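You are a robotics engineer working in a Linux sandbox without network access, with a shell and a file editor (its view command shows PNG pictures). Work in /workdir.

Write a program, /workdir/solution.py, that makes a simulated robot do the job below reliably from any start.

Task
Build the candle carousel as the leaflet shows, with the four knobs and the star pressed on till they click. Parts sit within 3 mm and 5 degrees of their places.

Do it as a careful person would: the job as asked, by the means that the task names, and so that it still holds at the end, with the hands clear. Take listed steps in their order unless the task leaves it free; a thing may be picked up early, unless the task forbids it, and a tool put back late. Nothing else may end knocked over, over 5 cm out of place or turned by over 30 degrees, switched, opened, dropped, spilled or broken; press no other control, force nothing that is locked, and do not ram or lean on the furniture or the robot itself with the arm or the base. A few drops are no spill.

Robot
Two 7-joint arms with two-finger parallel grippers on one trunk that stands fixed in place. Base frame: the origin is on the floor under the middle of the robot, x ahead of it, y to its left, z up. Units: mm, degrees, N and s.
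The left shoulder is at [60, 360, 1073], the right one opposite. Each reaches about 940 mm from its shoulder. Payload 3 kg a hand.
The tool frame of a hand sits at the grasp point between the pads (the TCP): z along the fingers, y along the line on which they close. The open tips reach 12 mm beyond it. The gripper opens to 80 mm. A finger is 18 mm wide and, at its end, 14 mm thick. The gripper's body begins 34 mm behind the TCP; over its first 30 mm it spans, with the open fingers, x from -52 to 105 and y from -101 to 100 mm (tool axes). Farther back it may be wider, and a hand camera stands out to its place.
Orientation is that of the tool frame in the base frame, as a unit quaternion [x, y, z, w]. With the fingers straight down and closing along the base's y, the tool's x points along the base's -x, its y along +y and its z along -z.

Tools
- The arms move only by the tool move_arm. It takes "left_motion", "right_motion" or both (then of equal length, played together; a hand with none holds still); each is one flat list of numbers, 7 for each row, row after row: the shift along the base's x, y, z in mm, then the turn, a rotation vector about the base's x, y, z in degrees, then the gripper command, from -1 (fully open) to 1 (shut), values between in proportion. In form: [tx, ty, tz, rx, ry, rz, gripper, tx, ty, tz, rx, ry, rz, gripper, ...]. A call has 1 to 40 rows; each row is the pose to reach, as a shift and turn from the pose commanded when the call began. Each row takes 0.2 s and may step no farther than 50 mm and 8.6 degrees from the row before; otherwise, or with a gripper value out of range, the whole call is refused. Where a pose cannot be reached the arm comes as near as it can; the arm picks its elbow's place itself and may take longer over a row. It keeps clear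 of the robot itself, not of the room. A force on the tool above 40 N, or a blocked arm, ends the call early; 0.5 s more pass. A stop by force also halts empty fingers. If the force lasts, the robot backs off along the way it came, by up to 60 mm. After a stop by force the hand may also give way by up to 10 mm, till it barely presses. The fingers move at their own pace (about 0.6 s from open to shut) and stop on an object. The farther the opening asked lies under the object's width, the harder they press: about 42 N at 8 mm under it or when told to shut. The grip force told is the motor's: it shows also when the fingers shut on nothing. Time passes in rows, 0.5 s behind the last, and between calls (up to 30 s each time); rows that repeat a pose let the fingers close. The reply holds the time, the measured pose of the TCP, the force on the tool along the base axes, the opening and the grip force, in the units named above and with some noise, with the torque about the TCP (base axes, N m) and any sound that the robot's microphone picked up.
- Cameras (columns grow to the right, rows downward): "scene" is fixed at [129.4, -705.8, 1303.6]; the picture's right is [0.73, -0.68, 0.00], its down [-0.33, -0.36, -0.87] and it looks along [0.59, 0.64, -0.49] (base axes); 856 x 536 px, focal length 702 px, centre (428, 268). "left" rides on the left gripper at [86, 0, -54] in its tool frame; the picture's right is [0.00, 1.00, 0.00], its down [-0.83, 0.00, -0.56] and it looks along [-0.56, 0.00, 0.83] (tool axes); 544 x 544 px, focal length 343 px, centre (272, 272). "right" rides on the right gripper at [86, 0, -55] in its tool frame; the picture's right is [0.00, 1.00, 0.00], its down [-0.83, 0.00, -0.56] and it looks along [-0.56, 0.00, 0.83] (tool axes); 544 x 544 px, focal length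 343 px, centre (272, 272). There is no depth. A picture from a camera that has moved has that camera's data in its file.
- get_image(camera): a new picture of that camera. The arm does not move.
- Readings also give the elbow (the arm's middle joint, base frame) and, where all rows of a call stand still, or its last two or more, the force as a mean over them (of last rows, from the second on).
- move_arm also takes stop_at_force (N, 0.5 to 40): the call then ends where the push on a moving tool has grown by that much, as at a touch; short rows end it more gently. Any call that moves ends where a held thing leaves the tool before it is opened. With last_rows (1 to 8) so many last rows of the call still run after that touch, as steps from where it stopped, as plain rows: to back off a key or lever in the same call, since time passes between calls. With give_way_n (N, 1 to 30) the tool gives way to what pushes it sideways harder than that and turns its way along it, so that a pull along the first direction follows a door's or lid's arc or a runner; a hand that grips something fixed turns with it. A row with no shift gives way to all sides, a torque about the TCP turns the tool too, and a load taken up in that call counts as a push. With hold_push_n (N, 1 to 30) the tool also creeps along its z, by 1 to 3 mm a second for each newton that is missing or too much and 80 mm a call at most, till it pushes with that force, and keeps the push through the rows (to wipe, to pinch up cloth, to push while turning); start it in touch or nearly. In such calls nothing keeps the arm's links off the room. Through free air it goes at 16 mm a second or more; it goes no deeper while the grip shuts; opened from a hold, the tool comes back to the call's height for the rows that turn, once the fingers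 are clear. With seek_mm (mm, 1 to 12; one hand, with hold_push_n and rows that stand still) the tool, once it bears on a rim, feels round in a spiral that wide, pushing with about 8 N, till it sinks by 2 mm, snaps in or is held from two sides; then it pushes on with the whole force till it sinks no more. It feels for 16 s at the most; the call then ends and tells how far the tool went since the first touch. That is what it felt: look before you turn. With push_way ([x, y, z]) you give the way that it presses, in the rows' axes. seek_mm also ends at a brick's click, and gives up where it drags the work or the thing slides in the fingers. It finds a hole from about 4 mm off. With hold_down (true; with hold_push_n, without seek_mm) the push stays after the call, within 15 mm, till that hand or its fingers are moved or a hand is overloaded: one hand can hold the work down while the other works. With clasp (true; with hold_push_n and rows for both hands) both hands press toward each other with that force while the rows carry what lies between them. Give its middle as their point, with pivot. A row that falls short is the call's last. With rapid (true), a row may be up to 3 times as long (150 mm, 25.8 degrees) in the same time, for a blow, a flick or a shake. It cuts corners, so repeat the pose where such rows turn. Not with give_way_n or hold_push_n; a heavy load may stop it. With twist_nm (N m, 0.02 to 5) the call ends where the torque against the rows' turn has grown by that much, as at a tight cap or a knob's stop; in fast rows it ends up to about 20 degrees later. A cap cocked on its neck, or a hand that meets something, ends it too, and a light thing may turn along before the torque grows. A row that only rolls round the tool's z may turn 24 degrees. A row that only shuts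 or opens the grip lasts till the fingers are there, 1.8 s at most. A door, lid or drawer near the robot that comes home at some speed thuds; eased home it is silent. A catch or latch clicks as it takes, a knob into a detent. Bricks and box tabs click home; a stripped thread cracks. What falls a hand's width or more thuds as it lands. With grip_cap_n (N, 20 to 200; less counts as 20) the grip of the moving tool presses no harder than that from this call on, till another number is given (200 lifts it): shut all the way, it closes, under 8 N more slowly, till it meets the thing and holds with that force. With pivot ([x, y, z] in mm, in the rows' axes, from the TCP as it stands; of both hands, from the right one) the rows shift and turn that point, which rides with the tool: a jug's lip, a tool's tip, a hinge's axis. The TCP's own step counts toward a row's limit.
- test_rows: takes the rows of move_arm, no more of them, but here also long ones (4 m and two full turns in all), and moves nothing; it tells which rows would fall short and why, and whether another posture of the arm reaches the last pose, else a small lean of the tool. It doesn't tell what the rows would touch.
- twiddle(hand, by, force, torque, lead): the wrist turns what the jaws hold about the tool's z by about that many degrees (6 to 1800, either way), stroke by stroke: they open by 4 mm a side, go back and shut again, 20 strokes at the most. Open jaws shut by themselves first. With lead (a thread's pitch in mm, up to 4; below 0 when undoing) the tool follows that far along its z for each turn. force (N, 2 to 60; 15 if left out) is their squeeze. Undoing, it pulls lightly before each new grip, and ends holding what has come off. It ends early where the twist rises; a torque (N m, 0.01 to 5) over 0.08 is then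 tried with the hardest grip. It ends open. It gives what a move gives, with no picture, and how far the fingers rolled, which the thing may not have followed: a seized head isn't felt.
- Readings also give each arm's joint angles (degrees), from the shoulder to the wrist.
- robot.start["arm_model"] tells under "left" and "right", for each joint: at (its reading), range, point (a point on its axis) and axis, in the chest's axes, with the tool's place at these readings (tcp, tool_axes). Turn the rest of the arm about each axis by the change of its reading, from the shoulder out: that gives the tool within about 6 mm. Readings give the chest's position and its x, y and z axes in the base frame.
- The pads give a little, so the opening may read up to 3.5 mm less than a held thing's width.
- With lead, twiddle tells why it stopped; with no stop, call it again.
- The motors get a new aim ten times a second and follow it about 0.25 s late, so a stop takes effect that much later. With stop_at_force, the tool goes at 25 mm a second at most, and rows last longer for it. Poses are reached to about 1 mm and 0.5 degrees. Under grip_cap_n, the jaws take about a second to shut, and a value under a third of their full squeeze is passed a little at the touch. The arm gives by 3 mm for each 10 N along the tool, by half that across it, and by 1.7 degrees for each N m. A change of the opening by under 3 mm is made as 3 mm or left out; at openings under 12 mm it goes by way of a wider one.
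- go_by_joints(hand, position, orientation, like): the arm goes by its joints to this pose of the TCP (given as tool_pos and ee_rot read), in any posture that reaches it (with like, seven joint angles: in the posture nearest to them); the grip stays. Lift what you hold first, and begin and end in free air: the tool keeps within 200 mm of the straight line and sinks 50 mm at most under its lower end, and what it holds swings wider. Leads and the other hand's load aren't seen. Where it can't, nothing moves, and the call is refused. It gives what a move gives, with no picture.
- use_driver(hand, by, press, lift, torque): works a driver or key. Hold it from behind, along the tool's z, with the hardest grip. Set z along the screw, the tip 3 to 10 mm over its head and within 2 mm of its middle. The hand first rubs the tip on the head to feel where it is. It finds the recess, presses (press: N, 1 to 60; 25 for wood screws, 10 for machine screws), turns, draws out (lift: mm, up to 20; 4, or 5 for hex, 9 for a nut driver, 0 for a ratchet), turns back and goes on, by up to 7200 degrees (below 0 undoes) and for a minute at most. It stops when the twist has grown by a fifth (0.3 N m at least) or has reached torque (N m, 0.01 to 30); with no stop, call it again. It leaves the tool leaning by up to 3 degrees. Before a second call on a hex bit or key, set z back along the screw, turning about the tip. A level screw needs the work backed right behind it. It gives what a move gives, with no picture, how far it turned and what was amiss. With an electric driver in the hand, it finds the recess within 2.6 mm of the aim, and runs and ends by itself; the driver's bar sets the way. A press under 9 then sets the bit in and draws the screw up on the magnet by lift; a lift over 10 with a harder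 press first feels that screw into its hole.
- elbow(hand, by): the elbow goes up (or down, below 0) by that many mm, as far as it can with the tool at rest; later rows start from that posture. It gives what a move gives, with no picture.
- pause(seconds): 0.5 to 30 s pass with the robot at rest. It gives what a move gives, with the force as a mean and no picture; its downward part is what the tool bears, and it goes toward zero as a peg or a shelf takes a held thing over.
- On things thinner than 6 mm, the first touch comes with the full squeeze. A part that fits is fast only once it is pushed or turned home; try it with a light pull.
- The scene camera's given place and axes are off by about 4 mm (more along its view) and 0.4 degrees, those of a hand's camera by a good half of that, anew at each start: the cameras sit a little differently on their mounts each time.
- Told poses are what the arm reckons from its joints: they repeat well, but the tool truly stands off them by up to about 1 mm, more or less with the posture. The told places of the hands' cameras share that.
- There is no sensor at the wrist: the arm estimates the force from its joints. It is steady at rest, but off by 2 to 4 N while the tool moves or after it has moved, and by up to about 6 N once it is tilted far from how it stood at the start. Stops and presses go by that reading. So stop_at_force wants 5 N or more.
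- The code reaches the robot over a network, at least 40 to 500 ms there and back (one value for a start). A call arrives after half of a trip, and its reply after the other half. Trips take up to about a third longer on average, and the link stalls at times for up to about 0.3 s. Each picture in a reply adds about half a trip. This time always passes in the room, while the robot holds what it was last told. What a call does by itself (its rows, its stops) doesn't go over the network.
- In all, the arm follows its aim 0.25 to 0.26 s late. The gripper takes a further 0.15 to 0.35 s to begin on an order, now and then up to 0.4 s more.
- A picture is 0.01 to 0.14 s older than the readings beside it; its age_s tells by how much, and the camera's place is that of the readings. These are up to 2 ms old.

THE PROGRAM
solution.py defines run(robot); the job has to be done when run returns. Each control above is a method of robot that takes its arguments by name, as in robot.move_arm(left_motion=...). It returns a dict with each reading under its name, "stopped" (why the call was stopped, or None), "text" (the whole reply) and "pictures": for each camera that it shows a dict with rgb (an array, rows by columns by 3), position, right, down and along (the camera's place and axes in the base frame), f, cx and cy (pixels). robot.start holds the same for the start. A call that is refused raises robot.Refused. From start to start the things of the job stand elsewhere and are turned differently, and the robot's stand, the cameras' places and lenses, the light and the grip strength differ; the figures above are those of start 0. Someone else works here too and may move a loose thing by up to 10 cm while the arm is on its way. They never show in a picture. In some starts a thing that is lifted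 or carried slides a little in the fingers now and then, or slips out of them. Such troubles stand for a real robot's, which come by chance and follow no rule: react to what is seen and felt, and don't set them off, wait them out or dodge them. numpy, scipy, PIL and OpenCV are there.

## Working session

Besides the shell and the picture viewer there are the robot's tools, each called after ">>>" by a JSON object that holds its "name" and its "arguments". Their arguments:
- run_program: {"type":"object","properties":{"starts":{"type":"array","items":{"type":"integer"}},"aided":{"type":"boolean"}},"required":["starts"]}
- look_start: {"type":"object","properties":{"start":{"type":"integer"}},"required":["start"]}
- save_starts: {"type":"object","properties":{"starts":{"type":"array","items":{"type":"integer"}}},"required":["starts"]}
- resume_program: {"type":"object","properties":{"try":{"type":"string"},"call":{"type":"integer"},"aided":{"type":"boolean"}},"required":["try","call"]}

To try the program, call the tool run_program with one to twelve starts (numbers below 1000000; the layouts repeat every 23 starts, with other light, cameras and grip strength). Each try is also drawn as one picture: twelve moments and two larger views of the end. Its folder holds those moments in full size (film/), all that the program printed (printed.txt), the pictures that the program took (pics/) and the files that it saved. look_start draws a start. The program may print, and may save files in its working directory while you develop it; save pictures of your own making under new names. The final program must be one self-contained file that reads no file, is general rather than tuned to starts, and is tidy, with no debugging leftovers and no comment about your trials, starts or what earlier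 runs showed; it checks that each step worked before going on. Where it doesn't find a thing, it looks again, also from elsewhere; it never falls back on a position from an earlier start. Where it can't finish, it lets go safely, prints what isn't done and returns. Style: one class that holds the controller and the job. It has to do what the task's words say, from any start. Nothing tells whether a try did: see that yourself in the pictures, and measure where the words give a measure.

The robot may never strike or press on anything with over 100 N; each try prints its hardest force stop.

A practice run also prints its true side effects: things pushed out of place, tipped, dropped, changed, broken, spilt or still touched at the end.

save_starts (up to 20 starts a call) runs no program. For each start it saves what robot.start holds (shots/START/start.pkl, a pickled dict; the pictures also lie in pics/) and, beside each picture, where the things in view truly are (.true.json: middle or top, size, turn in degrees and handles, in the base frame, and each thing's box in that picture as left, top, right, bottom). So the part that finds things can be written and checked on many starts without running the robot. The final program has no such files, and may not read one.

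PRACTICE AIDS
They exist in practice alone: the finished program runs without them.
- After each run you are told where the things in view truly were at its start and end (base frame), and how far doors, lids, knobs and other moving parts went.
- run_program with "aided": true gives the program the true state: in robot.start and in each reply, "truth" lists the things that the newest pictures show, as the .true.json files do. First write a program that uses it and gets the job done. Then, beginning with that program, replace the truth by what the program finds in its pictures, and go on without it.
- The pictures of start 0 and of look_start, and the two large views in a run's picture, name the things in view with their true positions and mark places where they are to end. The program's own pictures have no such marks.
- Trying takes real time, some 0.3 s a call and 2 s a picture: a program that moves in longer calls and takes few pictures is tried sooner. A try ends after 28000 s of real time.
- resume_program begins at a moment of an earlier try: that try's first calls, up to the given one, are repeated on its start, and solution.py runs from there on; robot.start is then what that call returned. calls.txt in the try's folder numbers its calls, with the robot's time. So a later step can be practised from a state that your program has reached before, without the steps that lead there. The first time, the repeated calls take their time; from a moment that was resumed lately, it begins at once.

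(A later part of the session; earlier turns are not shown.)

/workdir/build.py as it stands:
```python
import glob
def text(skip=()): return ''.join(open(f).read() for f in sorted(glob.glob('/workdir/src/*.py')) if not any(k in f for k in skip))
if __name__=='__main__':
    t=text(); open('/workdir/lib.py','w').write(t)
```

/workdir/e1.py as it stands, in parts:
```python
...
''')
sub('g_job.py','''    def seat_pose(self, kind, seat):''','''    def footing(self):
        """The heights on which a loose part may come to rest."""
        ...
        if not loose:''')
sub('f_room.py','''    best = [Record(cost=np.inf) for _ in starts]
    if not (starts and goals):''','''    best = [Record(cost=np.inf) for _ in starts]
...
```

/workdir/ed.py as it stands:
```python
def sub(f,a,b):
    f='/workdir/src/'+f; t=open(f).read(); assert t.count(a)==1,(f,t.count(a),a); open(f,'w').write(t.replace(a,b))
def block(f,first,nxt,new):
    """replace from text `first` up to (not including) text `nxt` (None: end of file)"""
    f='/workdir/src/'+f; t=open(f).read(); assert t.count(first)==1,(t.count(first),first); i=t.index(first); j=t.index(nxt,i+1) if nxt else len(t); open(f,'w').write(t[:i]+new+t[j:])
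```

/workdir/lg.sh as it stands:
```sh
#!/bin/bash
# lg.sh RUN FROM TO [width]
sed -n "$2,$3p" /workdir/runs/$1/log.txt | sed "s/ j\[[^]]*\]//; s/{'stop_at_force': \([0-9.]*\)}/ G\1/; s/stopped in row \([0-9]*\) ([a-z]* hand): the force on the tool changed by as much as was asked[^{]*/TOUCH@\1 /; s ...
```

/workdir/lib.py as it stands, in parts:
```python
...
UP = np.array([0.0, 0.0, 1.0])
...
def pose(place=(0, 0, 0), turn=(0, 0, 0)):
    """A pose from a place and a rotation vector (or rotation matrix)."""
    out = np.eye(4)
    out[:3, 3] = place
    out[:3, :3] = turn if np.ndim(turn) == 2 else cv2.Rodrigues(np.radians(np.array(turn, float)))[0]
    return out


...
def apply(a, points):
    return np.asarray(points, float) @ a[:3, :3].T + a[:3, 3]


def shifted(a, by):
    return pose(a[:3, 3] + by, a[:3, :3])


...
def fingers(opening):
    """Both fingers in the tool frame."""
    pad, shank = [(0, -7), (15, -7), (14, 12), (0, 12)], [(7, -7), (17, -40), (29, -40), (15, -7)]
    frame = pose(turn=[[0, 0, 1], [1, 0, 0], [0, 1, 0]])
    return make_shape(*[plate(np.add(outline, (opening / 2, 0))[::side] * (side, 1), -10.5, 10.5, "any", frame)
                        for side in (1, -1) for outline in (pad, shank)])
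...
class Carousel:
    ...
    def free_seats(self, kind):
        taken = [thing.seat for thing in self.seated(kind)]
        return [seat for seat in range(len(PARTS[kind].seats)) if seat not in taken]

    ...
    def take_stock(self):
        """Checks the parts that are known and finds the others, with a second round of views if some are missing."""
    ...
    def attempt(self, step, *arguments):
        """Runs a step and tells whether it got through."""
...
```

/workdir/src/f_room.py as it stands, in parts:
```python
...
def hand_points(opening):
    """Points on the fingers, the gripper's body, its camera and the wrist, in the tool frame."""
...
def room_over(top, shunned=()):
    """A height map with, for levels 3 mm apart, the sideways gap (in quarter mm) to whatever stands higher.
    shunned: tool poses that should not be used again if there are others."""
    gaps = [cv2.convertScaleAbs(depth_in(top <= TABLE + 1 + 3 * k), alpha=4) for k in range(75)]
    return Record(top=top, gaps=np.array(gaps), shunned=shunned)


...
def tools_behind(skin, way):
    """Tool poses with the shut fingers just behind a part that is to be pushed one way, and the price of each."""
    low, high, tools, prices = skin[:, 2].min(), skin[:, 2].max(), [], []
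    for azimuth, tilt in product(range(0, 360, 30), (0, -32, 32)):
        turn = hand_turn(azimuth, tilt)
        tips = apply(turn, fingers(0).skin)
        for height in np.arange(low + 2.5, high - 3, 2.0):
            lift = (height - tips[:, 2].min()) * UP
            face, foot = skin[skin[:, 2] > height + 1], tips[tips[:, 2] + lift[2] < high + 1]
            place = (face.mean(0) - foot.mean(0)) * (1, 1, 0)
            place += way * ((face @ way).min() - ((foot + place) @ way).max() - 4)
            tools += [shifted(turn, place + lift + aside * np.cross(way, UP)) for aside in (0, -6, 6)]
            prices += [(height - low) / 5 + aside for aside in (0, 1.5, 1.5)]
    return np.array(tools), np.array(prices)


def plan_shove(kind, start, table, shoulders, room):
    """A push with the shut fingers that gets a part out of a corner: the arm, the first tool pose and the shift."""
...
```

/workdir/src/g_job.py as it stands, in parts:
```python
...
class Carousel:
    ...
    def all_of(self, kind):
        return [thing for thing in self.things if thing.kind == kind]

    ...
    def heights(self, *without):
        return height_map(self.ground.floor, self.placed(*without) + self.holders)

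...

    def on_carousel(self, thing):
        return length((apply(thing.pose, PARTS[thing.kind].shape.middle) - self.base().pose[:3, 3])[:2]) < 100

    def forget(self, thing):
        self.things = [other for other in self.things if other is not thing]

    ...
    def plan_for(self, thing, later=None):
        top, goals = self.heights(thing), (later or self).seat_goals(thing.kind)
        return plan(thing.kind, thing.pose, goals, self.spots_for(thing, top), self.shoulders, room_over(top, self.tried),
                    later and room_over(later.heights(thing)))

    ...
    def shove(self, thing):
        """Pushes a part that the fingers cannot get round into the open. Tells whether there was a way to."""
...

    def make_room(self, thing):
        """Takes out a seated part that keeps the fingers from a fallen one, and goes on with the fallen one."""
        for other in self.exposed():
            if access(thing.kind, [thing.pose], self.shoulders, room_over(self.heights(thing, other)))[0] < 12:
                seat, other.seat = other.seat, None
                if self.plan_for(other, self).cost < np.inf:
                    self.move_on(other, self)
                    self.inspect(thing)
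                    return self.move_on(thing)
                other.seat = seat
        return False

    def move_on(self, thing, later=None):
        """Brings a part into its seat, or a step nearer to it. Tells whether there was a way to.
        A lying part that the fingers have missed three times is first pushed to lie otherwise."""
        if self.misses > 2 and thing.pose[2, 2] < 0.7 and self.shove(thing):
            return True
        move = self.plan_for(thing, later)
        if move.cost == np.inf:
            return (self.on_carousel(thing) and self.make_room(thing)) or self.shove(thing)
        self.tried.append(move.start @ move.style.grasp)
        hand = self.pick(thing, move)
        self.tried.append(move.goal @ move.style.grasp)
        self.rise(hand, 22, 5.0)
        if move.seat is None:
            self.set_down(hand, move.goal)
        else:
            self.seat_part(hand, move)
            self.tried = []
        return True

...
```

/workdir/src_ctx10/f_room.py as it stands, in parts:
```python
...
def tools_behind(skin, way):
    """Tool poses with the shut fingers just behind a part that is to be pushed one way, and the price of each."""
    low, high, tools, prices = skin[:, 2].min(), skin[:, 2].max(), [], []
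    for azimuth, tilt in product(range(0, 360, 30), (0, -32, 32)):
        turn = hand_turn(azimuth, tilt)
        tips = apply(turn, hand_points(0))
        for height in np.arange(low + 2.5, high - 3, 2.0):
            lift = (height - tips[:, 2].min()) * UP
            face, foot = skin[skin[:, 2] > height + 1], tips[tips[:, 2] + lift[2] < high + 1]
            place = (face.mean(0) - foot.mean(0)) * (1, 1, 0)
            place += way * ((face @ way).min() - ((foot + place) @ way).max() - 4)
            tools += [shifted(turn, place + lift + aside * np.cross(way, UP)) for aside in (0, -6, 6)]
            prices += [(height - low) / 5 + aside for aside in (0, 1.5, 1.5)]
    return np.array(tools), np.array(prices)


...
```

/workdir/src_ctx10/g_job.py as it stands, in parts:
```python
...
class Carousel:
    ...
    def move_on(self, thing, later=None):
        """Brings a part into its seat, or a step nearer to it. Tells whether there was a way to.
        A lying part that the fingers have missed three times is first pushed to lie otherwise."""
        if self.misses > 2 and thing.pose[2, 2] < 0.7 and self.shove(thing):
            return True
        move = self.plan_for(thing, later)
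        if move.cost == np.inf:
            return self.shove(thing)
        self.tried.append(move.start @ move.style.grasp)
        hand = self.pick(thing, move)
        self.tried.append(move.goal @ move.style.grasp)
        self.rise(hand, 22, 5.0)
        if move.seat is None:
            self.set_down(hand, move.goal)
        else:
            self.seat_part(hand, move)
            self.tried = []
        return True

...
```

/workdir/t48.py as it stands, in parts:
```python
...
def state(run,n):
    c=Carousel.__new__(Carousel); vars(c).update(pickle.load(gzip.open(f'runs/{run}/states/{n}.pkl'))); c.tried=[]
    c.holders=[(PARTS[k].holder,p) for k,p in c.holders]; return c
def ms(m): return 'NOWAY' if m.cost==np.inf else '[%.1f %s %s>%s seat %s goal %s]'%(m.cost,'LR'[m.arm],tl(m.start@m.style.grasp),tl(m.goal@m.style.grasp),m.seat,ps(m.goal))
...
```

View /workdir/runs/045_start65/film.png

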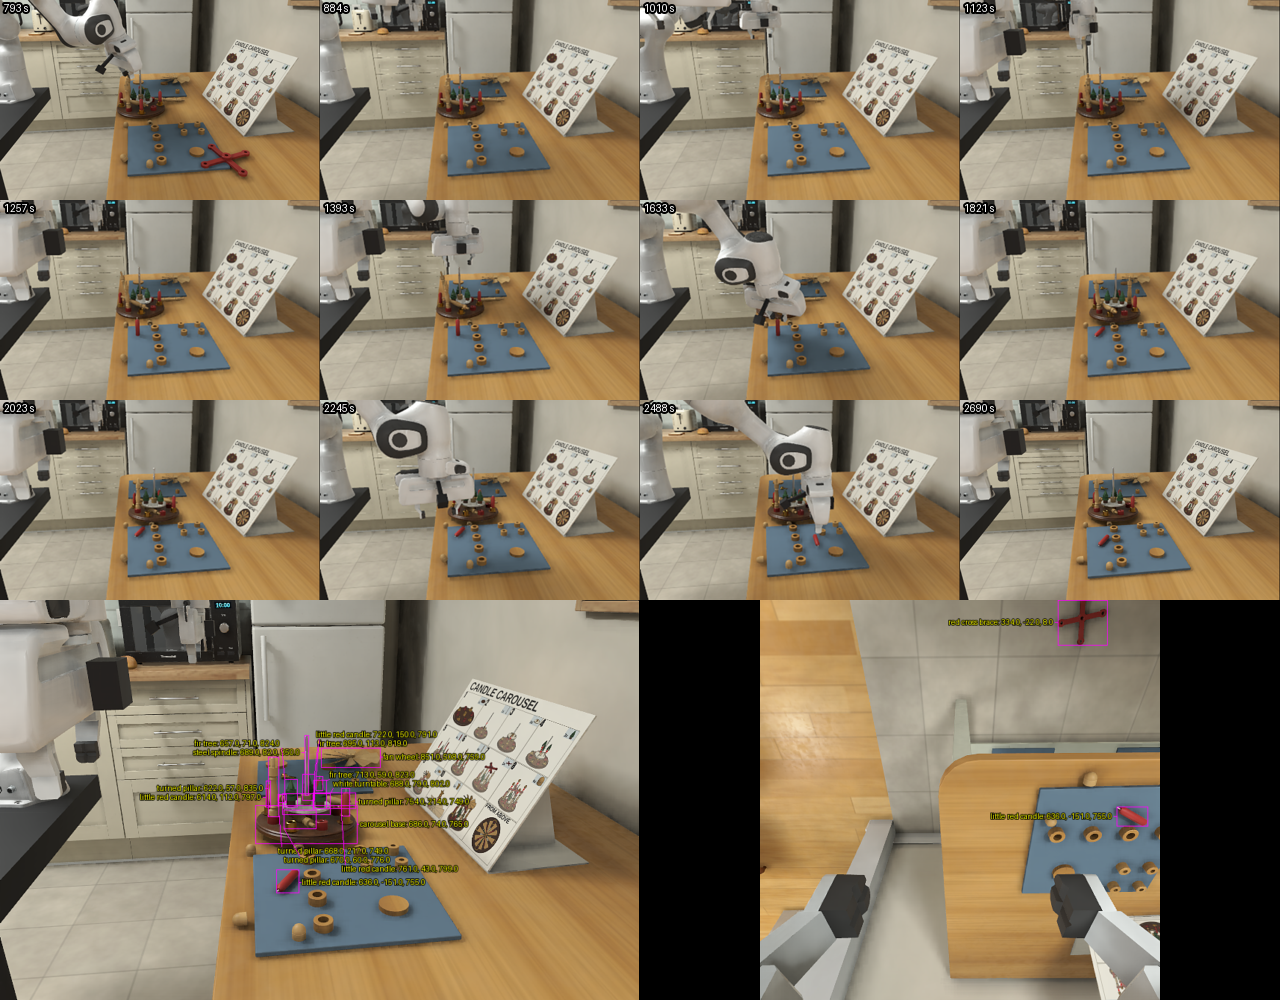

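```bash
cd /workdir && cat > e.py <<'E'
from ed import *
G='g_job.py'
block(G,'    def make_room(self, thing):','    def move_on(self, thing','')
block(G,'    def on_carousel(self, thing):','    def forget(self, thing','')
sub(G,'''            return (self.on_carousel(thing) and self.make_room(thing)) or self.shove(thing)
''','''            return self.shove(thing)
''')
sub('f_room.py','''            place = (face.mean(0) - foot.mean(0)) * (1, 1, 0)
''','''            place = (face[face @ way < (face @ way).min() + 20].mean(0) - foot.mean(0)) * (1, 1, 0)
''')
E
python e.py; python build.py; cat > t86.py <<'E'
from t48 import *
c=state('044_start65',465); x=[t for t in c.all_of('pillar') if t.seat is None][0]
x.pose=shifted(x.pose,np.array([664.9,54.7,789.5])-x.pose[:3,3]); print(ps(x.pose))
for i in range(4):
    m=c.plan_for(x); print(ms(m))
    if m.cost<np.inf: break
    t=time.time(); s=plan_shove('pillar',x.pose,c.ground.table,c.shoulders,room_over(c.heights(x)))
    print('shove',s.cost, (s.arm,ps(s.tool),s.shift.round()) if s.cost<np.inf else '', time.time()-t)
    if s.cost==np.inf: break
    x.pose=shifted(x.pose,0.8*s.shift)
E
python t86.py
```

```text
(664.9 54.7 789.5 | t87.3 az147 yaw-122.5)
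NOWAY
shove inf  1.3490769863128662
```

```bash
cd /workdir && cat > e.py <<'E'
from ed import *
sub('f_room.py','''            tools += [shifted(turn, place + lift + aside * np.cross(way, UP)) for aside in (0, -6, 6)]
            prices += [(height - low) / 5 + aside for aside in (0, 1.5, 1.5)]
''','''            for aside in (0, -6, 6, -11, 11):
                tools.append(shifted(turn, place + lift + aside * np.cross(way, UP)))
                prices.append((height - low) / 5 + aside ** 2 / 24)
''')
E
python e.py; python build.py; python t86.py; cat t84.py | head -40
```

```text
(664.9 54.7 789.5 | t87.3 az147 yaw-122.5)
NOWAY
shove inf  1.662294864654541
# synthetic layouts: re-drop star, a tree, two knobs at random; dry run of the planner
from t48 import *
RUNS=list({int(r.split('start')[1])%23:os.path.basename(r) for r in sorted(glob.glob('runs/01[45]_*')+glob.glob('runs/02[12]_*'))}.values())
import functools
@functools.lru_cache(2)
def stock(run):
    f=open(f'/workdir/runs/{run}/views.pkl','rb')
    while True:
        r=pickle.load(f)
        if r[0]=='stock': return r[1:]
def scene(seed):
    rng=np.random.default_rng(seed); run=RUNS[seed%len(RUNS)]; c=offline(*stock(run)); c.early_moves=0; c.base_in_reach=True
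    for x in c.things:
        if PARTS[x.kind].topples: x.pose=rested(x.kind,x.pose,c.ground.floor)
    by=c.base().pose[1,3]; inland=depth_in(c.ground.table)
    for x in c.all_of('star')+c.all_of('tree')[:1]+c.all_of('knob')[:2]:
        sh=PARTS[x.kind].shape; top=c.heights(x); tilt=PARTS[x.kind].tilts[1 if x.kind!='knob' else 2]
        for k in range(300):
            p=np.array([rng.uniform(560,890),by+(rng.uniform(-470,-110) if x.kind=='knob' else rng.uniform(110,470)),0]); p[2]=c.ground.floor[cells(p)]
            w=standing(p,rng.uniform(0,360))@resting(sh,tilt,rng.choice([-8.7,8.7]) if x.kind=='star' else 0); pts=apply(w,sh.skin)
            if p[2]<750 and (top[cells(pts)]<pts[:,2]+0.5).all() and inland[cells(p)]>20 and top[cells(pts[pts[:,2]<p[2]+1.5])].min()>p[2]-1: x.pose=w; break
    return c,run,rng
def dry(seed):
    c,run,rng=scene(seed); log=[]; t0=time.time()
    def move_on(x,later=None):
        if not PARTS[x.kind].topples:
            x.seat=c.free_seats(x.kind)[0]; x.pose=c.seat_pose(x.kind,x.seat); c.tried=[]; return True
        m=c.plan_for(x,later)
        if m.cost==np.inf:
            s=plan_shove(x.kind,x.pose,c.ground.table,c.shoulders,room_over(c.heights(x),c.tried))
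            if s.cost==np.inf: log.append(f'NOWAY({x.kind} {ps(x.pose)})'); return False
            c.tried.append(s.tool); x.pose=shifted(x.pose,0.8*s.shift); x.pose=shifted(x.pose,sinking(PARTS[x.kind].shape,x.pose,c.ground.floor)[0]*UP); log.append(f'SH({x.kind})'); return True
        if m.seat is None or m.cost>9: log.append('%s%s:%.0f%s'%('E-' if later else '',x.kind,m.cost,'' if m.seat is not None else '>t%d'%angle(m.goal[:3,2],UP)))
        c.tried=[] if m.seat is not None else c.tried+[m.start@m.style.grasp,m.goal@m.style.grasp]
        x.pose,x.seat=m.goal,m.seat
        if m.seat is None and m.goal[2,2]>0.7: x.pose=standing((*m.goal[:2,3],c.ground.floor[cells(m.goal[:3,3])]),heading(m.goal[:3,0]))
        elif m.seat is None: x.pose=shifted(x.pose,sinking(PARTS[x.kind].shape,x.pose,c.ground.floor)[0]*UP); x.pose=rested(x.kind,x.pose,c.ground.floor)
        if m.seat is None:
            mid=apply(x.pose,PARTS[x.kind].shape.middle); x.pose=standing(mid+rng.normal(0,1.5,3)*(1,1,0),rng.normal(0,3))@pose(-mid)@x.pose
        return True
```

```bash
cd /workdir && cp src_ctx10/f_room.py src/f_room.py && cat > e.py <<'E'
from ed import *
sub('f_room.py','''        tips = apply(turn, hand_points(0))
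''','''        tips = apply(turn, fingers(0).skin)
''')
E
python e.py; python build.py; python t86.py; cat > exp.py <<'E'
def experiment(c):
    c.take_stock=lambda: type(c).take_stock(c); ok=False; n=0
    while c.free_seats('pillar') or not n:
        ok=c.attempt(c.next_step,not ok); n+=1
        if n>9: break
E
echo '["037_start65",320]' > resume.json
```

```text
(664.9 54.7 789.5 | t87.3 az147 yaw-122.5)
NOWAY
shove 23.724844778536387 (np.int64(0), '(529.4 113.7 799.6 | t148.0 az0 yaw180.0)', array([21., -8.,  0.])) 1.3555116653442383
NOWAY
shove inf  1.6026554107666016
```

>>> {"name": "resume_program", "arguments": {"try": "037_start65", "call": 320}}

```text
start 65: the program ran to its end; ended at 1954 s after 361 calls; force stops 0; side effects: none; picture: runs/046_start65/film.png
truly, at the start (base frame, mm): carousel base middle [756.0, 134.0, 758.0], turned -86.0 degrees; steel spindle middle [826.0, 300.0, 833.0], turned -91.0 degrees; white turntable middle [670.0, 481.0, 769.0], turned -32.0 degrees; fir tree middle [835.0, 349.0, 775.0], turned -122.0 degrees; fir tree middle [787.0, 348.0, 775.0], turned 151.0 degrees; fir tree middle [596.0, 242.0, 767.0], turned -54.0 degrees; turned pillar middle [835.0, -60.0, 814.0], turned -90.0 degrees; turned pillar middle [835.0, -115.0, 814.0], turned -90.0 degrees; turned pillar middle [775.0, -60.0, 814.0], turned -90.0 degrees; turned pillar middle [775.0, -115.0, 814.0], turned -90.0 degrees; red cross brace middle [864.0, -276.0, 756.0], turned -73.0 degrees; little red candle middle [680.0, -70.0, 778.0], turned -90.0 degrees; little red candle middle [680.0, -136.0, 778.0], turned -90.0 degrees; little red candle middle [680.0, -202.0, 778.0], turned -90.0 degrees; little red candle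 middle [680.0, -268.0, 778.0], turned -90.0 degrees; fan wheel middle [851.0, 508.0, 759.0], turned 79.0 degrees
truly, at the end (base frame, mm): carousel base middle [642.0, 135.0, 758.0], turned -90.0 degrees; steel spindle middle [642.0, 135.0, 843.0], turned -143.0 degrees; white turntable middle [642.0, 135.0, 795.0], turned -55.0 degrees; fir tree middle [615.0, 117.0, 815.0], turned -56.0 degrees; fir tree middle [640.0, 168.0, 815.0], turned 90.0 degrees; fir tree middle [672.0, 121.0, 815.0], turned 96.0 degrees; turned pillar middle [591.0, 81.0, 824.0], turned -89.0 degrees; turned pillar middle [592.0, 184.0, 824.0], turned -124.0 degrees; turned pillar middle [705.0, 184.0, 830.0], turned -146.0 degrees; turned pillar middle [632.0, 79.0, 789.0], turned 33.0 degrees; red cross brace middle [864.0, -276.0, 756.0], turned -73.0 degrees; little red candle middle [723.0, 134.0, 791.0], turned -90.0 degrees; little red candle middle [642.0, 216.0, 791.0], turned -119.0 degrees; little red candle middle [561.0, 135.0, 791.0], turned -56.0 degrees; little red candle middle [642.0, 53.0, 791.0], turned -46.0 degrees; fan wheel middle [851.0, 508.0, 759.0], turned 79.0 degrees
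Hitch: there is no way to take the pillar
Hitch: there is no way to take the pillar
Hitch: there is no way to take the pillar
```

```bash
cd /workdir && rm exp.py; ./lg.sh 046_start65 1 2000 150 | grep  "advance\|inspect\|shove\|plan_for\|   = \|stock pillar\|w0.0\|check_seat\|fit stands_at\|review" | head -70
```

```text
 > check_seat pillar(690.3 181.7 760.9 | t0.0 az37 yaw-91.1)  [44]
     fit stands_at 0.09/1553 (694.5 177.4 760.7 | t4.0 az127 yaw-91.2) d[ 4.2 -4.3 -0.2]
 < check_seat False
 > check_seat pillar(688.4 81.7 760.9 | t0.0 az37 yaw-91.1)  [58]
     fit stands_at 0.06/1600 (691.1 79.9 763.6 | t2.8 az164 yaw-91.1) d[ 2.8 -1.9  2.7]
 < check_seat False
 > check_seat pillar(690.7 181.9 759.8 | t0.0 az49 yaw-91.2)  [160]
     fit stands_at 0.09/1448 (695.8 178.6 758.4 | t3.8 az138 yaw-91.2) d[ 5.1 -3.3 -1.4]
 < check_seat False
 > check_seat pillar(688.6 81.9 759.9 | t0.0 az49 yaw-91.2)  [177]
     fit stands_at 0.08/1677 (690.8 81.1 767.1 | t2.3 az168 yaw-91.2) d[ 2.2 -0.8  3.2]
 < check_seat False
   stock pillar(590.8 183.9 759.9 | t0.0 az49 yaw14.0) seat 2
   stock pillar(588.7 84.0 759.9 | t0.0 az49 yaw28.9) seat 3
   stock pillar(715.6 186.5 764.1 | t97.4 az8 yaw97.8) seat None
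> advance pillar  [225]
 > inspect pillar(715.6 186.5 764.1 | t97.4 az8 yaw97.8)  [225]
   = pillar(716.3 186.9 761.9 | t97.2 az8 yaw98.0)
 < plan_for move[7.8 arm0 seat1 open34 pick(769.0 196.2 762.4 | t157.1 az-134 yaw5.3) put(692.8 189.0 812.9 | t100.7 az-106 yaw-106.1)]
  > check_seat pillar(692.7 182.3 760.0 | t0.0 az49 yaw-17.1) .  [344]
     fit stands_at 0.59/916 (692.7 182.5 760.4 | t0.1 az-124 yaw-17.1) d[ 0.   0.2 -7.6]
  < check_seat True
> advance pillar  [345]
 > inspect pillar(665.2 53.7 790.6 | t87.3 az146 yaw-123.8)  [411]
   = pillar(665.0 54.4 789.5 | t87.6 az146 yaw-123.7)
 < plan_for nomove
 > shove pillar(665.0 54.4 789.5 | t87.6 az146 yaw-123.7)  [434]
  #431 1151s l n19 d(80.1 -335.2 -210.7) -> [530.2, 114.4, 839.1] F[-2.0, 0.6, -2.0] w0.0  
  #432 1155s l n15 d(0.2 -0.2 -39.5) G6 -> [530.9, 114.2, 799.8] F[-0.9, 0.1, -0.8] w0.0  
  #433 1159s l n19 d(20.2 -7.5 -0.2) G8 -> [551.2, 106.8, 799.9] F[-0.7, -1.0, -1.0] w0.0  
  #434 1161s l n4 d(0.0 0.0 30.0) -> [550.5, 106.8, 829.5] F[-1.2, -0.6, -1.8] w0.0  
 < shove True
> advance pillar  [456]
 > inspect pillar(681.6 48.5 789.5 | t87.6 az146 yaw-123.7)  [456]
  #435 1166s l n21 d(-100.5 343.2 220.5) -> [449.8, 450.3, 1049.9] F[-0.7, -0.3, -1.4] w0.0  
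   = pillar(669.5 51.7 775.9 | t76.2 az147 yaw-123.4)
 < plan_for nomove
 > shove pillar(669.5 51.7 775.9 | t76.2 az147 yaw-123.4)  [478]
  #444 1203s l n18 d(55.5 -216.8 -143.2) -> [505.8, 233.2, 907.0] F[-0.5, -1.0, -0.6] w0.0  
  #445 1206s l n12 d(30.9 -121.5 -65.2) -> [536.4, 112.0, 841.4] F[0.2, -0.6, -2.0] w0.0  
  #446 1207s l n1 d(0.0 0.0 0.0){'hand': 'left', 'by': 300} -> [536.5, 111.7, 841.6] F[0.2, -0.7, -1.2] w0.0  {'left hand out of reach, approached as 
  #447 1211s l n18 d(0.2 0.0 -50.6) G6 -> [537.1, 111.7, 790.8] F[-0.2, -1.0, -2.8] w0.0  
  #448 1215s l n19 d(20.3 -7.5 0.2) G8 -> [557.2, 104.3, 790.7] F[0.6, -1.4, -1.5] w0.0  
  #449 1217s l n4 d(0.0 0.0 30.0) -> [557.1, 104.7, 821.4] F[0.0, -0.8, -1.0] w0.0  
 < shove True
> advance pillar  [501]
 > inspect pillar(685.8 45.7 775.9 | t76.2 az147 yaw-123.4)  [501]
  #450 1222s l n20 d(-68.5 221.0 155.4) -> [488.8, 325.0, 976.0] F[-0.6, -1.3, -0.5] w0.0  
  #451 1225s l n12 d(-38.8 125.0 74.0) -> [450.1, 450.2, 1050.5] F[-0.7, -0.8, -1.4] w0.0  
   = pillar(670.1 51.2 775.9 | t77.2 az147 yaw-123.4)
 < plan_for nomove
 > shove pillar(670.1 51.2 775.9 | t77.2 az147 yaw-123.4)  [522]
  #460 1260s l n18 d(55.7 -217.0 -143.9) -> [505.8, 233.4, 906.8] F[-1.2, -2.1, -0.9] w0.0  
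  #461 1263s l n12 d(31.2 -121.9 -65.2) -> [536.9, 111.9, 841.3] F[-1.1, -0.6, -1.4] w0.0  
  #462 1267s l n18 d(0.1 -0.4 -50.6) G6 -> [537.2, 111.3, 791.3] F[-1.7, -0.7, -1.5] w0.0  
  #463 1271s l n19 d(20.5 -7.4 -0.6) G8 -> [557.4, 103.8, 789.9] F[-0.8, -0.6, -2.2] w0.0  
  #464 1273s l n4 d(0.0 0.0 30.0) -> [557.6, 103.9, 820.5] F[-1.0, -0.5, -2.0] w0.0  
 < shove True
> advance pillar  [543]
 > inspect pillar(686.5 45.1 775.9 | t77.2 az147 yaw-123.4)  [543]
  #465 1278s l n20 d(-68.9 221.5 156.1) -> [488.7, 325.1, 975.6] F[-0.6, -1.4, -0.9] w0.0  
  #466 1281s l n12 d(-38.7 124.9 74.4) -> [450.1, 450.2, 1051.0] F[-1.5, -0.9, -1.1] w0.0  
   = pillar(670.0 51.7 775.2 | t75.6 az147 yaw-123.2)
 < plan_for nomove
 > shove pillar(670.0 51.7 775.2 | t75.6 az147 yaw-123.2)  [566]
  #476 1319s l n18 d(56.0 -216.4 -142.3) -> [505.5, 233.7, 907.5] F[-1.3, -1.3, -1.1] w0.0  
  #477 1322s l n12 d(32.0 -121.8 -64.1) -> [537.5, 111.4, 843.4] F[-1.8, -1.5, -2.3] w0.0  
  #478 1326s l n18 d(0.0 0.5 -51.0) G6 -> [538.6, 112.1, 793.0] F[-0.3, -0.7, -0.8] w0.0  
  #479 1330s l n18 d(19.6 -7.7 -0.6) G8 -> [557.3, 104.8, 792.1] F[-1.3, -0.7, -1.9] w0.0  
  #480 1332s l n4 d(0.0 0.0 30.0) -> [557.7, 104.6, 821.5] F[-1.3, -1.7, -2.3] w0.0  
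```

```bash
cd /workdir; n=$(grep -n "stopped on its way" runs/037_start47/log.txt | head -1 | cut -d: -f1); sed -n "$((n-16)),$((n+1))p" runs/037_start47/log.txt | cut -c1-330; echo; n=$(grep -n "cannot be got at" runs/037_start66/log.txt | head -1 | cut -d: -f1); ./lg.sh 037_start66 $((n-16)) $((n+1)); echo;  n=$(grep -n "does not go on" runs/037_start66/log.txt | head -1 | cut -d: -f1); ./lg.sh 037_start66 $((n-75)) $((n+1)) 150 | grep -v "follow_base\|view\|< measure_held"
```

```text
    view 118 (622.6 123.7 819.1 | t179.7 az95 yaw74.9)
  #423 1002s l n16 d(-0.6 -0.2 0.2) -> [622.2, 123.5, 819.4] F[-0.4, -0.6, 1.7] w80.0 j[17, 32, 6, 114, -6, 34, -4]  
    view 119 (622.1 123.3 819.0 | t179.8 az106 yaw149.7)
   = star(646.2 124.7 758.5 | t103.3 az-178 yaw-90.1)
 > plan_for star(646.2 124.7 758.5 | t103.3 az-178 yaw-90.1) None  [1373]
 < plan_for move[9.4 arm0 seatNone open45 pick(618.0 123.8 764.9 | t146.0 az2 yaw-178.2) put(728.9 135.7 776.8 | t119.6 az-114 yaw-111.0)]
 > pick star(646.2 124.7 758.5 | t103.3 az-178 yaw-90.1) move[9.4 arm0 seatNone open45 pick(618.0 123.8 764.9 | t146.0 az2 yaw-178.2) put(728.9 135.7 776.8 | t119.6 az-114 yaw-111.0)]  [1376]
  #425 1015s l n14 d(-4.2 0.3 70.4) -> [617.7, 123.8, 889.7] F[0.3, -1.3, 0.4] w44.8 j[62, 27, -43, 132, -36, -3, 66]  
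  #426 1016s l n1 d(0.0 0.0 0.0){'hand': 'left', 'by': 300} -> [617.8, 123.8, 889.8] F[-0.9, -0.5, 2.0] w44.8 j[52, 24, -34, 128, -60, 1, 85]  {'left hand out of reach, approached as far as the arm can': 'row 1'}
    view 120 (617.6 123.8 889.4 | t146.1 az2 yaw-178.2)
  #428 1023s l n33 d(0.2 0.3 -128.9){'stop_at_force': 6} -> [618.0, 124.1, 763.1] F[-1.6, -0.2, 5.6] w44.8 j[64, 54, -48, 122, -48, -19, 92]  
  #429 1026s l n3 d(0.0 0.0 0.0) -> [618.2, 124.1, 763.1] F[-1.6, -0.4, 5.8] w28.8 j[64, 53, -47, 122, -48, -19, 92]  
     fit pick 0.36/438 (645.4 125.0 758.4 | t103.1 az-178 yaw-90.0) d[-0.8  0.3 -0.1]
  #430 1027s l n6 d(0.0 0.0 22.0) -> [617.8, 123.6, 782.7] F[-0.8, -1.4, -0.4] w28.8 j[64, 49, -47, 123, -50, -17, 91]  
 > set_down left (725.0 128.1 749.1 | t9.0 az-105 yaw-15.0)  [1394]
  #431 1031s l n24 d(99.4 9.4 20.7) -> [675.1, 129.5, 806.1] F[1.1, -1.1, 0.8] w2.2 j[-28, 53, 46, 110, -18, 23, 54] stopped in row 17 (left hand): the held thing left the tool; the commanded pose is now the measured one 
!! set_down: RuntimeError('the left arm was stopped on its way')
!! advance: RuntimeError('the left arm was stopped on its way')

STATE call 64
> advance turntable  [302]
 > inspect turntable(588.8 525.8 749.0 | t10.8 az115 yaw60.3)  [302]
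  #65 181s l n20 d(-52.0 427.1 -128.2) -> [587.5, 528.1, 827.0] F[1.4, -0.9, 0.6] w79.8  
    view 22 (587.3 527.4 826.7 | t179.9 az-3 yaw-150.2)
  #67 185s l n16 d(0.3 -0.1 -0.3) -> [588.3, 528.3, 826.5] F[0.6, -2.6, -0.3] w79.8  
    view 23 (587.9 527.7 826.4 | t179.4 az148 yaw135.2)
   = turntable(589.3 526.1 748.1 | t10.8 az114 yaw60.2)
 < plan_for move[1.8 arm0 seat0 open22 pick(554.4 529.4 768.2 | t143.0 az1 yaw-156.8) put(613.1 120.6 805.0 | t146.0 az-21 yaw159.2)]
 > pick turntable(589.3 526.1 748.1 | t10.8 az114 yaw60.2) [311]
  #69 192s l n19 d(-33.9 1.1 -38.3) -> [554.2, 529.2, 788.4] F[2.4, -2.2, -0.9] w22.4  
  #70 193s l n1 d(0.0 0.0 0.0){'hand': 'left', 'by': 300} -> [554.2, 528.9, 787.7] F[2.4, -3.4, -1.4] w22.4  {'left hand out of reach, approached as far as the arm can': 'row 1'}
    view 24 (553.5 528.5 787.4 | t143.0 az1 yaw-157.1)
  #72 195s l n11 d(0.3 0.4 -19.5) G6 -> [554.8, 530.0, 779.1] F[2.7, -3.1, -0.3] w22.4  {'left hand out of reach, approached as far as the arm can': 'row 4 (row 4: joint 6 at its end (1 is a
!! pick: RuntimeError('the turntable cannot be got at')
     fit pick 0.54/1214 (589.3 525.9 748.4 | t11.0 az115 yaw60.2) d[ 0.  -0.2  0.4]

  #457 1144s l n16 d(-0.1 0.1 -0.1) -> [818.7, 447.2, 826.0] F[0.0, -1.5, 0.1] w80.1  
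   = fan(819.4 448.3 747.9 | t0.9 az36 yaw30.0)
 < plan_for move[0.1 arm0 seat0 open39 pick(819.8 448.6 777.9 | t170.8 az10 yaw-167.9) put(641.1 103.2 924.1 | t170.0 az-63 yaw117.0)]
 > pick fan(819.4 448.3 747.9 | t0.9 az36 yaw30.0) [1418]
  #459 1149s l n14 d(1.1 1.4 -28.1) -> [820.0, 449.2, 797.6] F[1.4, -1.8, 0.4] w39.0  
  #461 1152s l n11 d(-0.2 -0.6 -19.7) G6 -> [820.1, 448.4, 778.0] F[1.2, -1.6, -0.1] w39.0  
  #462 1154s l n3 d(0.0 0.0 0.0) -> [820.1, 448.3, 778.0] F[-0.3, -2.8, -0.6] w22.1  
     fit pick 0.51/5408 (817.7 448.0 749.2 | t1.0 az31 yaw30.0) d[-1.7 -0.3  1.3]
  #463 1156s l n6 d(0.0 0.0 22.0) -> [820.2, 447.9, 799.8] F[1.2, -1.7, -1.9] w22.1  
 > seat_part left [1427]
  > insert left [1427]
  #464 1161s l n22 d(-179.1 -344.7 186.1) -> [640.5, 104.0, 985.8] F[-0.5, -3.3, -0.6] w22.1  
  #465 1162s l n1 d(0.6 -0.8 -0.7) G7.0 -> [642.0, 103.1, 985.8] F[-0.8, -2.8, 1.2] w22.1  
     fit measure_held 0.51/4863 (641.2 103.8 957.2 | t0.6 az176 yaw-81.1) d[-3.2  6.9  1. ]
     fit measure_seat 0.35/201 (639.6 100.3 759.8 | t0.6 az71 yaw-66.0) d[-0.2 -0.4 -0.2]
   < measure_seat (640.1 101.5 893.8 | t0.6 az71 yaw-96.1)
  #467 1166s l n5 d(-1.2 -2.7 -23.5) G7.0 -> [640.4, 100.1, 961.6] F[0.7, -2.6, -1.0] w22.1  
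  #468 1169s l n36 d(0.4 0.3 -43.3) G7.0 -> [640.6, 99.8, 955.5] F[0.3, -1.0, -1.0] w22.1 TOUCH@10 
  #469 1186s l n2 d(0.0 0.0 0.0){'hold_push_n': 12, 'push_way': [0, 0, -1], 'seek_mm': 4} -> [640.6, 100.8, 955.4] F[0.4, -2.9, 5.5] w22.1  {'the left
  #470 1187s l n3 d(0.0 0.0 18.0) -> [640.2, 101.8, 969.0] F[1.0, -2.0, -2.0] w22.1  
  #471 1188s l n1 d(0.6 -1.4 2.3) G7.0 -> [640.6, 100.4, 971.0] F[2.0, -2.2, -2.8] w22.1  
     fit measure_held 0.51/4664 (639.3 101.3 942.9 | t2.0 az-20 yaw-81.3) d[-0.4  0.3  0. ]
     fit measure_seat 0.39/220 (640.3 100.7 759.7 | t0.6 az89 yaw-66.1) d[ 0.2 -0.4 -0.3]
   < measure_seat (640.3 102.0 893.7 | t0.6 az89 yaw-96.2)
  #473 1192s l n3 d(0.2 0.9 -8.8) G7.0 -> [640.7, 100.8, 962.8] F[1.8, -1.2, -1.4] w22.1  
  #474 1194s l n37 d(0.1 0.5 -44.6) G7.0 -> [641.4, 101.0, 955.5] F[-0.1, -2.2, 1.5] w22.1 TOUCH@9 
  #475 1211s l n2 d(0.0 0.0 0.0){'hold_push_n': 12, 'push_way': [0, 0, -1], 'seek_mm': 4} -> [642.2, 101.9, 955.4] F[-1.4, -1.6, 7.4] w22.1  {'the lef
  #476 1213s l n3 d(0.0 0.0 18.0) -> [641.9, 102.6, 969.1] F[0.5, -2.9, -1.8] w22.1  
  #477 1214s l n1 d(-1.1 -1.3 2.1) G7.0 -> [639.8, 101.2, 970.5] F[-0.1, -2.4, -2.5] w22.1  
     fit measure_held 0.50/4654 (638.8 101.5 942.2 | t0.5 az-24 yaw-81.0) d[-0.1  0.3  0. ]
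     fit measure_seat 0.41/225 (639.5 100.6 759.8 | t0.6 az72 yaw-66.0) d[-0.3 -0.3 -0.2]
   < measure_seat (639.9 101.8 893.8 | t0.6 az72 yaw-96.1)
  #479 1217s l n2 d(0.7 0.1 -8.3) G7.0 -> [640.8, 101.1, 963.3] F[0.6, -2.5, 0.2] w22.1  
  #480 1220s l n37 d(-0.3 0.2 -45.1) G7.0 -> [641.3, 101.3, 955.6] F[-0.1, -1.6, 0.6] w22.1 TOUCH@9 
  #481 1237s l n2 d(0.0 0.0 0.0){'hold_push_n': 12, 'push_way': [0, 0, -1], 'seek_mm': 4} -> [642.2, 102.2, 955.4] F[-0.8, -2.4, 7.1] w22.1  {'the lef
  #482 1238s l n3 d(0.0 0.0 18.0) -> [641.8, 102.3, 968.8] F[-0.1, -0.2, -2.2] w22.1  
  #483 1239s l n1 d(-1.3 -1.0 2.4) G7.0 -> [640.9, 100.8, 971.1] F[0.8, -1.7, -2.6] w22.1  
     fit measure_held 0.51/4568 (639.8 101.3 942.6 | t0.9 az-25 yaw-80.9) d[-0.1  0.2 -0. ]
     fit measure_seat 0.38/228 (640.1 100.3 759.7 | t0.5 az69 yaw-65.8) d[-0.2 -0.8 -0.3]
   < measure_seat (640.5 101.4 893.7 | t0.5 az69 yaw-95.9)
  #485 1243s l n3 d(0.1 0.2 -9.0) G7.0 -> [641.2, 101.4, 962.4] F[0.6, -2.7, -0.6] w22.1  
  #486 1245s l n37 d(-0.2 -0.4 -44.3) G7.0 -> [641.0, 101.7, 955.6] F[1.9, -2.4, -1.1] w22.1 TOUCH@10 
  #487 1263s l n2 d(0.0 0.0 0.0){'hold_push_n': 12, 'push_way': [0, 0, -1], 'seek_mm': 4} -> [642.5, 102.8, 955.6] F[-0.3, -1.6, 6.2] w22.1  {'the lef
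  #488 1264s l n3 d(0.0 0.0 18.0) -> [641.1, 102.7, 968.9] F[0.2, -2.4, -2.7] w22.1  
!! insert: RuntimeError('the fan does not go on')
!! seat_part: RuntimeError('the fan does not go on')
```

```bash
cd /workdir && grep -n "#469\|#475\|#481" runs/037_start66/log.txt | cut -c180-520; n=$(grep -n "does not go on" runs/037_start66/log.txt | head -1 | cut -d: -f1); ./lg.sh 037_start66 $n 3000 150 | grep -v "view\|< measure_held\|stock\|w80\|w79\|> follow_base\|< follow" | head -50; echo; for d in runs/03[67]_* runs/02[123]_*; do [ -f $d/log.txt ] && awk -v d=$d '/> pick /{k=$3; sub(/\(.*/,"",k)} /seek_mm/{s[k]++} END{printf "%s:",d; for(x in s) printf " %s %d",x,s[x]; print ""}' $d/log.txt; done
```

```text
he left tool went since the first touch': [0.2, 0.7, -0.1]}
he left tool went since the first touch': [0.7, 0.7, 0.0]}
he left tool went since the first touch': [0.4, 1.1, 0.0]}
!! insert: RuntimeError('the fan does not go on')
!! seat_part: RuntimeError('the fan does not go on')
!! advance: RuntimeError('the fan does not go on')
> free_hands   [1763]
 > set_down left (819.4 448.3 747.9 | t0.9 az36 yaw-6.0)  [1763]
  #489 1269s l n22 d(179.4 346.0 -154.7) -> [821.1, 448.7, 814.1] F[1.2, -2.6, -0.8] w22.1  
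     fit measure_held 0.43/4489 (819.3 447.8 785.5 | t2.0 az15 yaw-6.1) d[-0.3 -0.   5. ]
  #491 1274s l n15 d(-0.8 -0.0 -38.8) G6.0 -> [820.5, 448.7, 777.8] F[-0.2, -2.7, 3.7] w22.1  
  #492 1276s l n3 d(0.0 0.0 0.0) -> [821.0, 448.5, 777.0] F[1.6, -2.1, 2.9] w39.0  
  < let_go (819.5 448.3 749.4 | t0.9 az33 yaw-6.0)
  #493 1278s l n5 d(0.0 0.0 40.0) -> [820.0, 448.8, 815.5] F[1.6, -2.2, -0.9] w39.0  
 > check_seat fan(639.7 101.2 894.3 | t0.0 az-23 yaw-95.9)  [1818]
  > stands_at fan(639.7 101.2 894.3 | t0.0 az-23 yaw-95.9) .  [1825]
     fit stands_at 0.05/9389 (640.5 101.5 891.9 | t2.0 az-123 yaw-96.4) d[ 0.8  0.3 -2.4]
 < check_seat False
STATE call 522
> advance fan  [1826]
 > inspect fan(819.5 448.3 749.4 | t0.0 az33 yaw-6.0)  [1826]
   = fan(819.7 448.9 748.0 | t1.0 az45 yaw-8.2)
 < plan_for move[1.3 arm0 seat0 open39 pick(820.1 449.3 778.1 | t170.5 az-13 yaw172.0) put(639.7 101.2 924.3 | t170.0 az-21 yaw159.1)]
 > pick fan(819.7 448.9 748.0 | t1.0 az45 yaw-8.2) [1836]
  #528 1354s l n12 d(-0.1 0.9 -27.7) -> [819.7, 449.0, 798.2] F[2.2, -3.1, -0.2] w39.8  
  #530 1358s l n12 d(0.3 0.1 -20.1) G6 -> [820.5, 449.4, 777.5] F[1.1, -1.4, 0.6] w39.8  
  #531 1360s l n3 d(0.0 0.0 0.0) -> [820.5, 449.4, 777.6] F[1.1, -1.4, 0.6] w22.6  
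     fit pick 0.51/5365 (818.0 449.0 749.3 | t1.0 az37 yaw-8.2) d[-1.7  0.1  1.3]
  #532 1362s l n6 d(0.0 0.0 22.0) -> [820.1, 449.7, 800.2] F[1.0, -2.2, -2.5] w22.6  
 > seat_part left [1844]
  > insert left [1844]
  #533 1367s l n22 d(-180.4 -348.5 185.4) -> [639.3, 101.0, 985.8] F[2.2, -0.5, -0.2] w22.6  
  #534 1368s l n1 d(0.4 0.2 -1.0) G7.0 -> [639.9, 102.1, 984.5] F[1.2, -1.3, -0.1] w22.6  
     fit measure_held 0.51/4843 (637.9 101.9 954.8 | t0.3 az33 yaw-23.0) d[-1.7  0.7  5.2]
     fit follow_base 0.51/738 (640.0 101.5 738.6 | t0.0 az-20 yaw-95.6) d[ 0.4 -0.2 -1.4]
     fit measure_seat 0.00/0 (640.0 101.5 760.0 | t0.0 az-174 yaw-65.4) d[0. 0. 0.]
   < measure_seat (640.0 101.5 894.0 | t0.0 az-174 yaw-95.6)
  #536 1372s l n5 d(1.8 -1.2 -21.1) G7.0 -> [641.8, 99.8, 962.9] F[1.1, -1.2, -0.6] w22.6  
  #537 1374s l n36 d(-0.1 1.1 -43.5) G7.0 -> [642.1, 99.5, 956.7] F[0.5, -1.5, 0.1] w22.6 TOUCH@10 
  #538 1392s l n2 d(0.0 0.0 0.0){'hold_push_n': 12, 'push_way': [0, 0, -1], 'seek_mm': 4} -> [640.5, 100.8, 956.5] F[1.0, -2.2, 6.5] w22.6  {'the left
  #539 1393s l n3 d(0.0 0.0 18.0) -> [639.7, 101.1, 969.6] F[1.1, -2.3, -1.6] w22.6  
  #540 1394s l n1 d(2.0 -0.2 2.8) G7.0 -> [641.5, 100.0, 972.7] F[-0.6, -1.6, -2.5] w22.6  
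     fit measure_held 0.50/4851 (638.3 100.4 943.1 | t2.3 az-23 yaw-23.5) d[-0.7  0.3  0.1]
     fit follow_base 0.52/672 (639.7 101.3 738.2 | t0.0 az-9 yaw-95.7) d[ 0.3 -0.  -1.8]
     fit measure_seat 0.00/0 (639.7 101.3 760.0 | t0.0 az179 yaw-65.6) d[0. 0. 0.]
   < measure_seat (639.7 101.3 894.0 | t0.0 az179 yaw-95.7)
  #542 1398s l n3 d(-0.5 0.8 -9.3) G7.0 -> [641.3, 102.0, 963.6] F[0.1, -2.7, 0.0] w22.6  
  #543 1406s l n37 d(-0.3 -1.2 -44.2) G7.0 -> [641.5, 100.1, 924.7] F[-0.4, -2.1, -0.4] w22.6 TOUCH@36 
   > push left 13  [1969]
  #544 1408s l n20 d(0.0 0.0 -23.0) G13 -> [642.1, 101.0, 924.7] F[0.3, -2.1, -0.5] w22.6 TOUCH@8 
  #545 1410s l n3 d(0.0 0.0 0.0) -> [640.7, 100.7, 924.6] F[0.8, -2.4, -0.9] w38.5  
  < let_go (640.9 101.4 895.3 | t0.3 az139 yaw-23.5)
  #546 1411s l n5 d(0.0 0.0 45.0) -> [641.2, 100.3, 969.2] F[2.0, -0.4, -0.8] w38.5  

runs/036_start50:
runs/036_start51: fan 1 candle 1
runs/036_start56: fan 1 pillar 1 candle 2
runs/036_start57:
runs/036_start58:
runs/036_start63:
runs/036_start68: candle 1
runs/037_start47:
runs/037_start54: candle 1
runs/037_start61: tree 1
runs/037_start64:
runs/037_start65: pillar 2
runs/037_start66: fan 5 candle 1
runs/021_start25: pillar 1 tree 1
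runs/021_start27: pillar 2 knob 4
runs/021_start34: tree 1
runs/021_start36: star 1 tree 2
runs/021_start37: spindle 1 candle 1 knob 8 tree 1
runs/021_start39: candle 1 tree 1
runs/021_start40:
runs/021_start45: star 1 pillar 1 candle 2 tree 1
runs/022_start18: pillar 1
runs/022_start20:
runs/022_start27: fan 2
runs/022_start34:
runs/022_start36: candle 1
runs/022_start40:
runs/022_start45: pillar 1
```

```bash
cd /workdir && for d in runs/036_start51 runs/036_start56 runs/022_start27; do echo $d; awk '/> pick fan/{f=1} /> advance star/{f=0} f' $d/log.txt | grep -B1 -A3 "seek_mm" | sed "s/ j\[[^]]*\]//; s/{'hold_push_n[^}]*}/SEEK/" | cut -c1-200 | grep "#"; done; echo; for d in runs/03[67]_* runs/02[12]_*; do awk '/> pick fan/{f=1} /> advance star/{f=0} f' $d/log.txt 2>/dev/null | grep "fit measure_seat" | head -1 | cut -c22-100; done
```

```text
runs/036_start51
  #431 1134s l n37 d(-0.2 -0.0 -44.7){'stop_at_force': 7.0} -> [635.7, 56.5, 955.4] F[-0.2, -0.7, 0.6] w22.7 stopped in row 11 (left hand): the force on the tool changed by as much as was asked; the c
  #432 1153s l n2 d(0.0 0.0 0.0)SEEK -> [636.1, 57.4, 923.4] F[-1.0, 0.1, 6.3] w22.7  {'the left tool went since the first touch': [-0.2, 0.8, -0.5]}
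  #433 1154s l n20 d(0.0 0.0 -23.0){'stop_at_force': 6.7} -> [636.4, 57.0, 923.3] F[-0.8, 0.1, 0.6] w22.7 stopped in row 5 (left hand): the force on the tool changed by as much as was asked; the comma
runs/036_start56
  #441 1103s l n36 d(-0.2 -0.7 -43.7){'stop_at_force': 7.0} -> [643.4, 108.6, 958.3] F[0.2, -0.8, 0.1] w22.6 stopped in row 10 (left hand): the force on the tool changed by as much as was asked; the c
  #442 1110s l n2 d(0.0 0.0 0.0)SEEK -> [646.6, 106.0, 951.5] F[-0.2, -0.7, -0.1] w22.6 stopped in row 2 (left hand): it sank and bears again, or is held from two sides; the commanded pose is now the 
  #443 1112s l n20 d(0.0 0.0 -23.0){'stop_at_force': 13} -> [647.2, 105.9, 951.6] F[0.2, -1.9, 1.5] w22.6 stopped in row 8 (left hand): the force on the tool changed by as much as was asked; the comma
runs/022_start27
  #519 1388s l n37 d(0.8 -0.1 -44.0){'stop_at_force': 7.0} -> [687.7, 56.1, 954.8] F[1.3, 1.1, 0.1] w22.7 stopped in row 11 (left hand): the force on the tool changed by as much as was asked; the comm
  #520 1406s l n2 d(0.0 0.0 0.0)SEEK -> [688.4, 57.2, 954.9] F[-0.5, 0.6, 6.8] w22.7  {'the left tool went since the first touch': [0.7, 0.8, 0.0]}
  #521 1407s l n3 d(0.0 0.0 18.0) -> [687.4, 57.9, 968.8] F[1.0, -0.2, -0.3] w22.7  
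  #522 1408s l n1 d(-0.1 -1.2 1.8){'stop_at_force': 7.0} -> [687.8, 56.7, 969.5] F[0.8, -0.3, -0.5] w22.7  
  #525 1415s l n37 d(0.2 0.2 -44.6){'stop_at_force': 7.0} -> [687.0, 57.0, 954.2] F[0.7, 0.9, -0.7] w22.7 stopped in row 11 (left hand): the force on the tool changed by as much as was asked; the comm
  #526 1434s l n2 d(0.0 0.0 0.0)SEEK -> [687.5, 58.3, 922.7] F[-0.3, 1.9, 7.7] w22.8  {'the left tool went since the first touch': [-0.2, 1.0, -0.3]}
  #527 1436s l n20 d(0.0 0.0 -23.0){'stop_at_force': 5.3} -> [687.3, 58.8, 922.8] F[-0.8, 1.1, 0.6] w22.8 stopped in row 4 (left hand): the force on the tool changed by as much as was asked; the comma

 0.42/194 (685.5 60.2 759.9 | t0.2 az124 yaw-24.3) d[ 0.2 -0.4 -0.1]
 0.45/192 (634.6 57.6 759.8 | t0.4 az96 yaw-65.2) d[ 0.2 -0.6 -0.2]
 0.00/0 (641.4 109.9 760.0 | t0.0 az90 yaw-61.5) d[0. 0. 0.]
 0.00/0 (640.4 -2.6 760.0 | t0.0 az0 yaw-27.1) d[0. 0. 0.]
 0.00/0 (640.5 19.4 760.0 | t0.0 az0 yaw-72.5) d[0. 0. 0.]
 0.46/224 (640.0 0.8 759.8 | t0.4 az112 yaw-73.9) d[ 0.2 -0.4 -0.2]
 0.00/0 (640.5 118.0 760.0 | t0.0 az0 yaw-57.8) d[0. 0. 0.]
 0.41/220 (639.7 -74.9 759.9 | t0.3 az86 yaw-29.8) d[-0.  -0.3 -0.1]
 0.00/0 (641.1 63.3 760.0 | t0.0 az-0 yaw-62.4) d[0. 0. 0.]
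 0.41/201 (643.8 104.8 759.8 | t0.4 az114 yaw-59.9) d[ 0.1 -0.5 -0.2]
 0.46/260 (639.4 61.9 760.2 | t0.4 az-58 yaw-78.3) d[ 1.  -0.4  0.2]
 0.35/201 (639.6 100.3 759.8 | t0.6 az71 yaw-66.0) d[-0.2 -0.4 -0.2]
 0.00/0 (638.6 29.1 760.0 | t0.0 az-1 yaw-29.4) d[0. 0. 0.]
 0.41/193 (709.0 64.0 759.8 | t0.6 az91 yaw-59.1) d[ 0.2 -0.2 -0.2]
 0.00/0 (643.0 -1.5 760.0 | t0.0 az0 yaw-22.7) d[0. 0. 0.]
 0.00/0 (644.4 5.8 760.0 | t0.0 az90 yaw-73.9) d[0. 0. 0.]
 0.46/221 (685.9 -48.8 759.8 | t0.4 az98 yaw-30.9) d[ 0.3 -0.3 -0.2]
 0.43/227 (641.0 29.3 759.8 | t0.4 az102 yaw-43.6) d[-0.1 -0.4 -0.2]
 0.00/0 (639.1 118.7 760.0 | t0.0 az0 yaw-57.9) d[0. 0. 0.]
 0.58/267 (640.0 59.4 760.0 | t0.1 az108 yaw-74.8) d[ 0.6  0.  -0. ]
 0.00/0 (687.1 58.6 760.0 | t0.0 az-133 yaw-68.9) d[0. 0. 0.]
 0.00/0 (642.2 -22.6 760.0 | t0.0 az0 yaw-36.3) d[0. 0. 0.]
 0.00/0 (636.9 43.1 760.0 | t0.0 az0 yaw-77.4) d[0. 0. 0.]
 0.51/226 (641.1 1.5 759.8 | t0.3 az102 yaw-75.0) d[ 0.3 -0.3 -0.2]
 0.00/0 (639.1 119.0 760.0 | t0.0 az0 yaw-58.0) d[0. 0. 0.]
```

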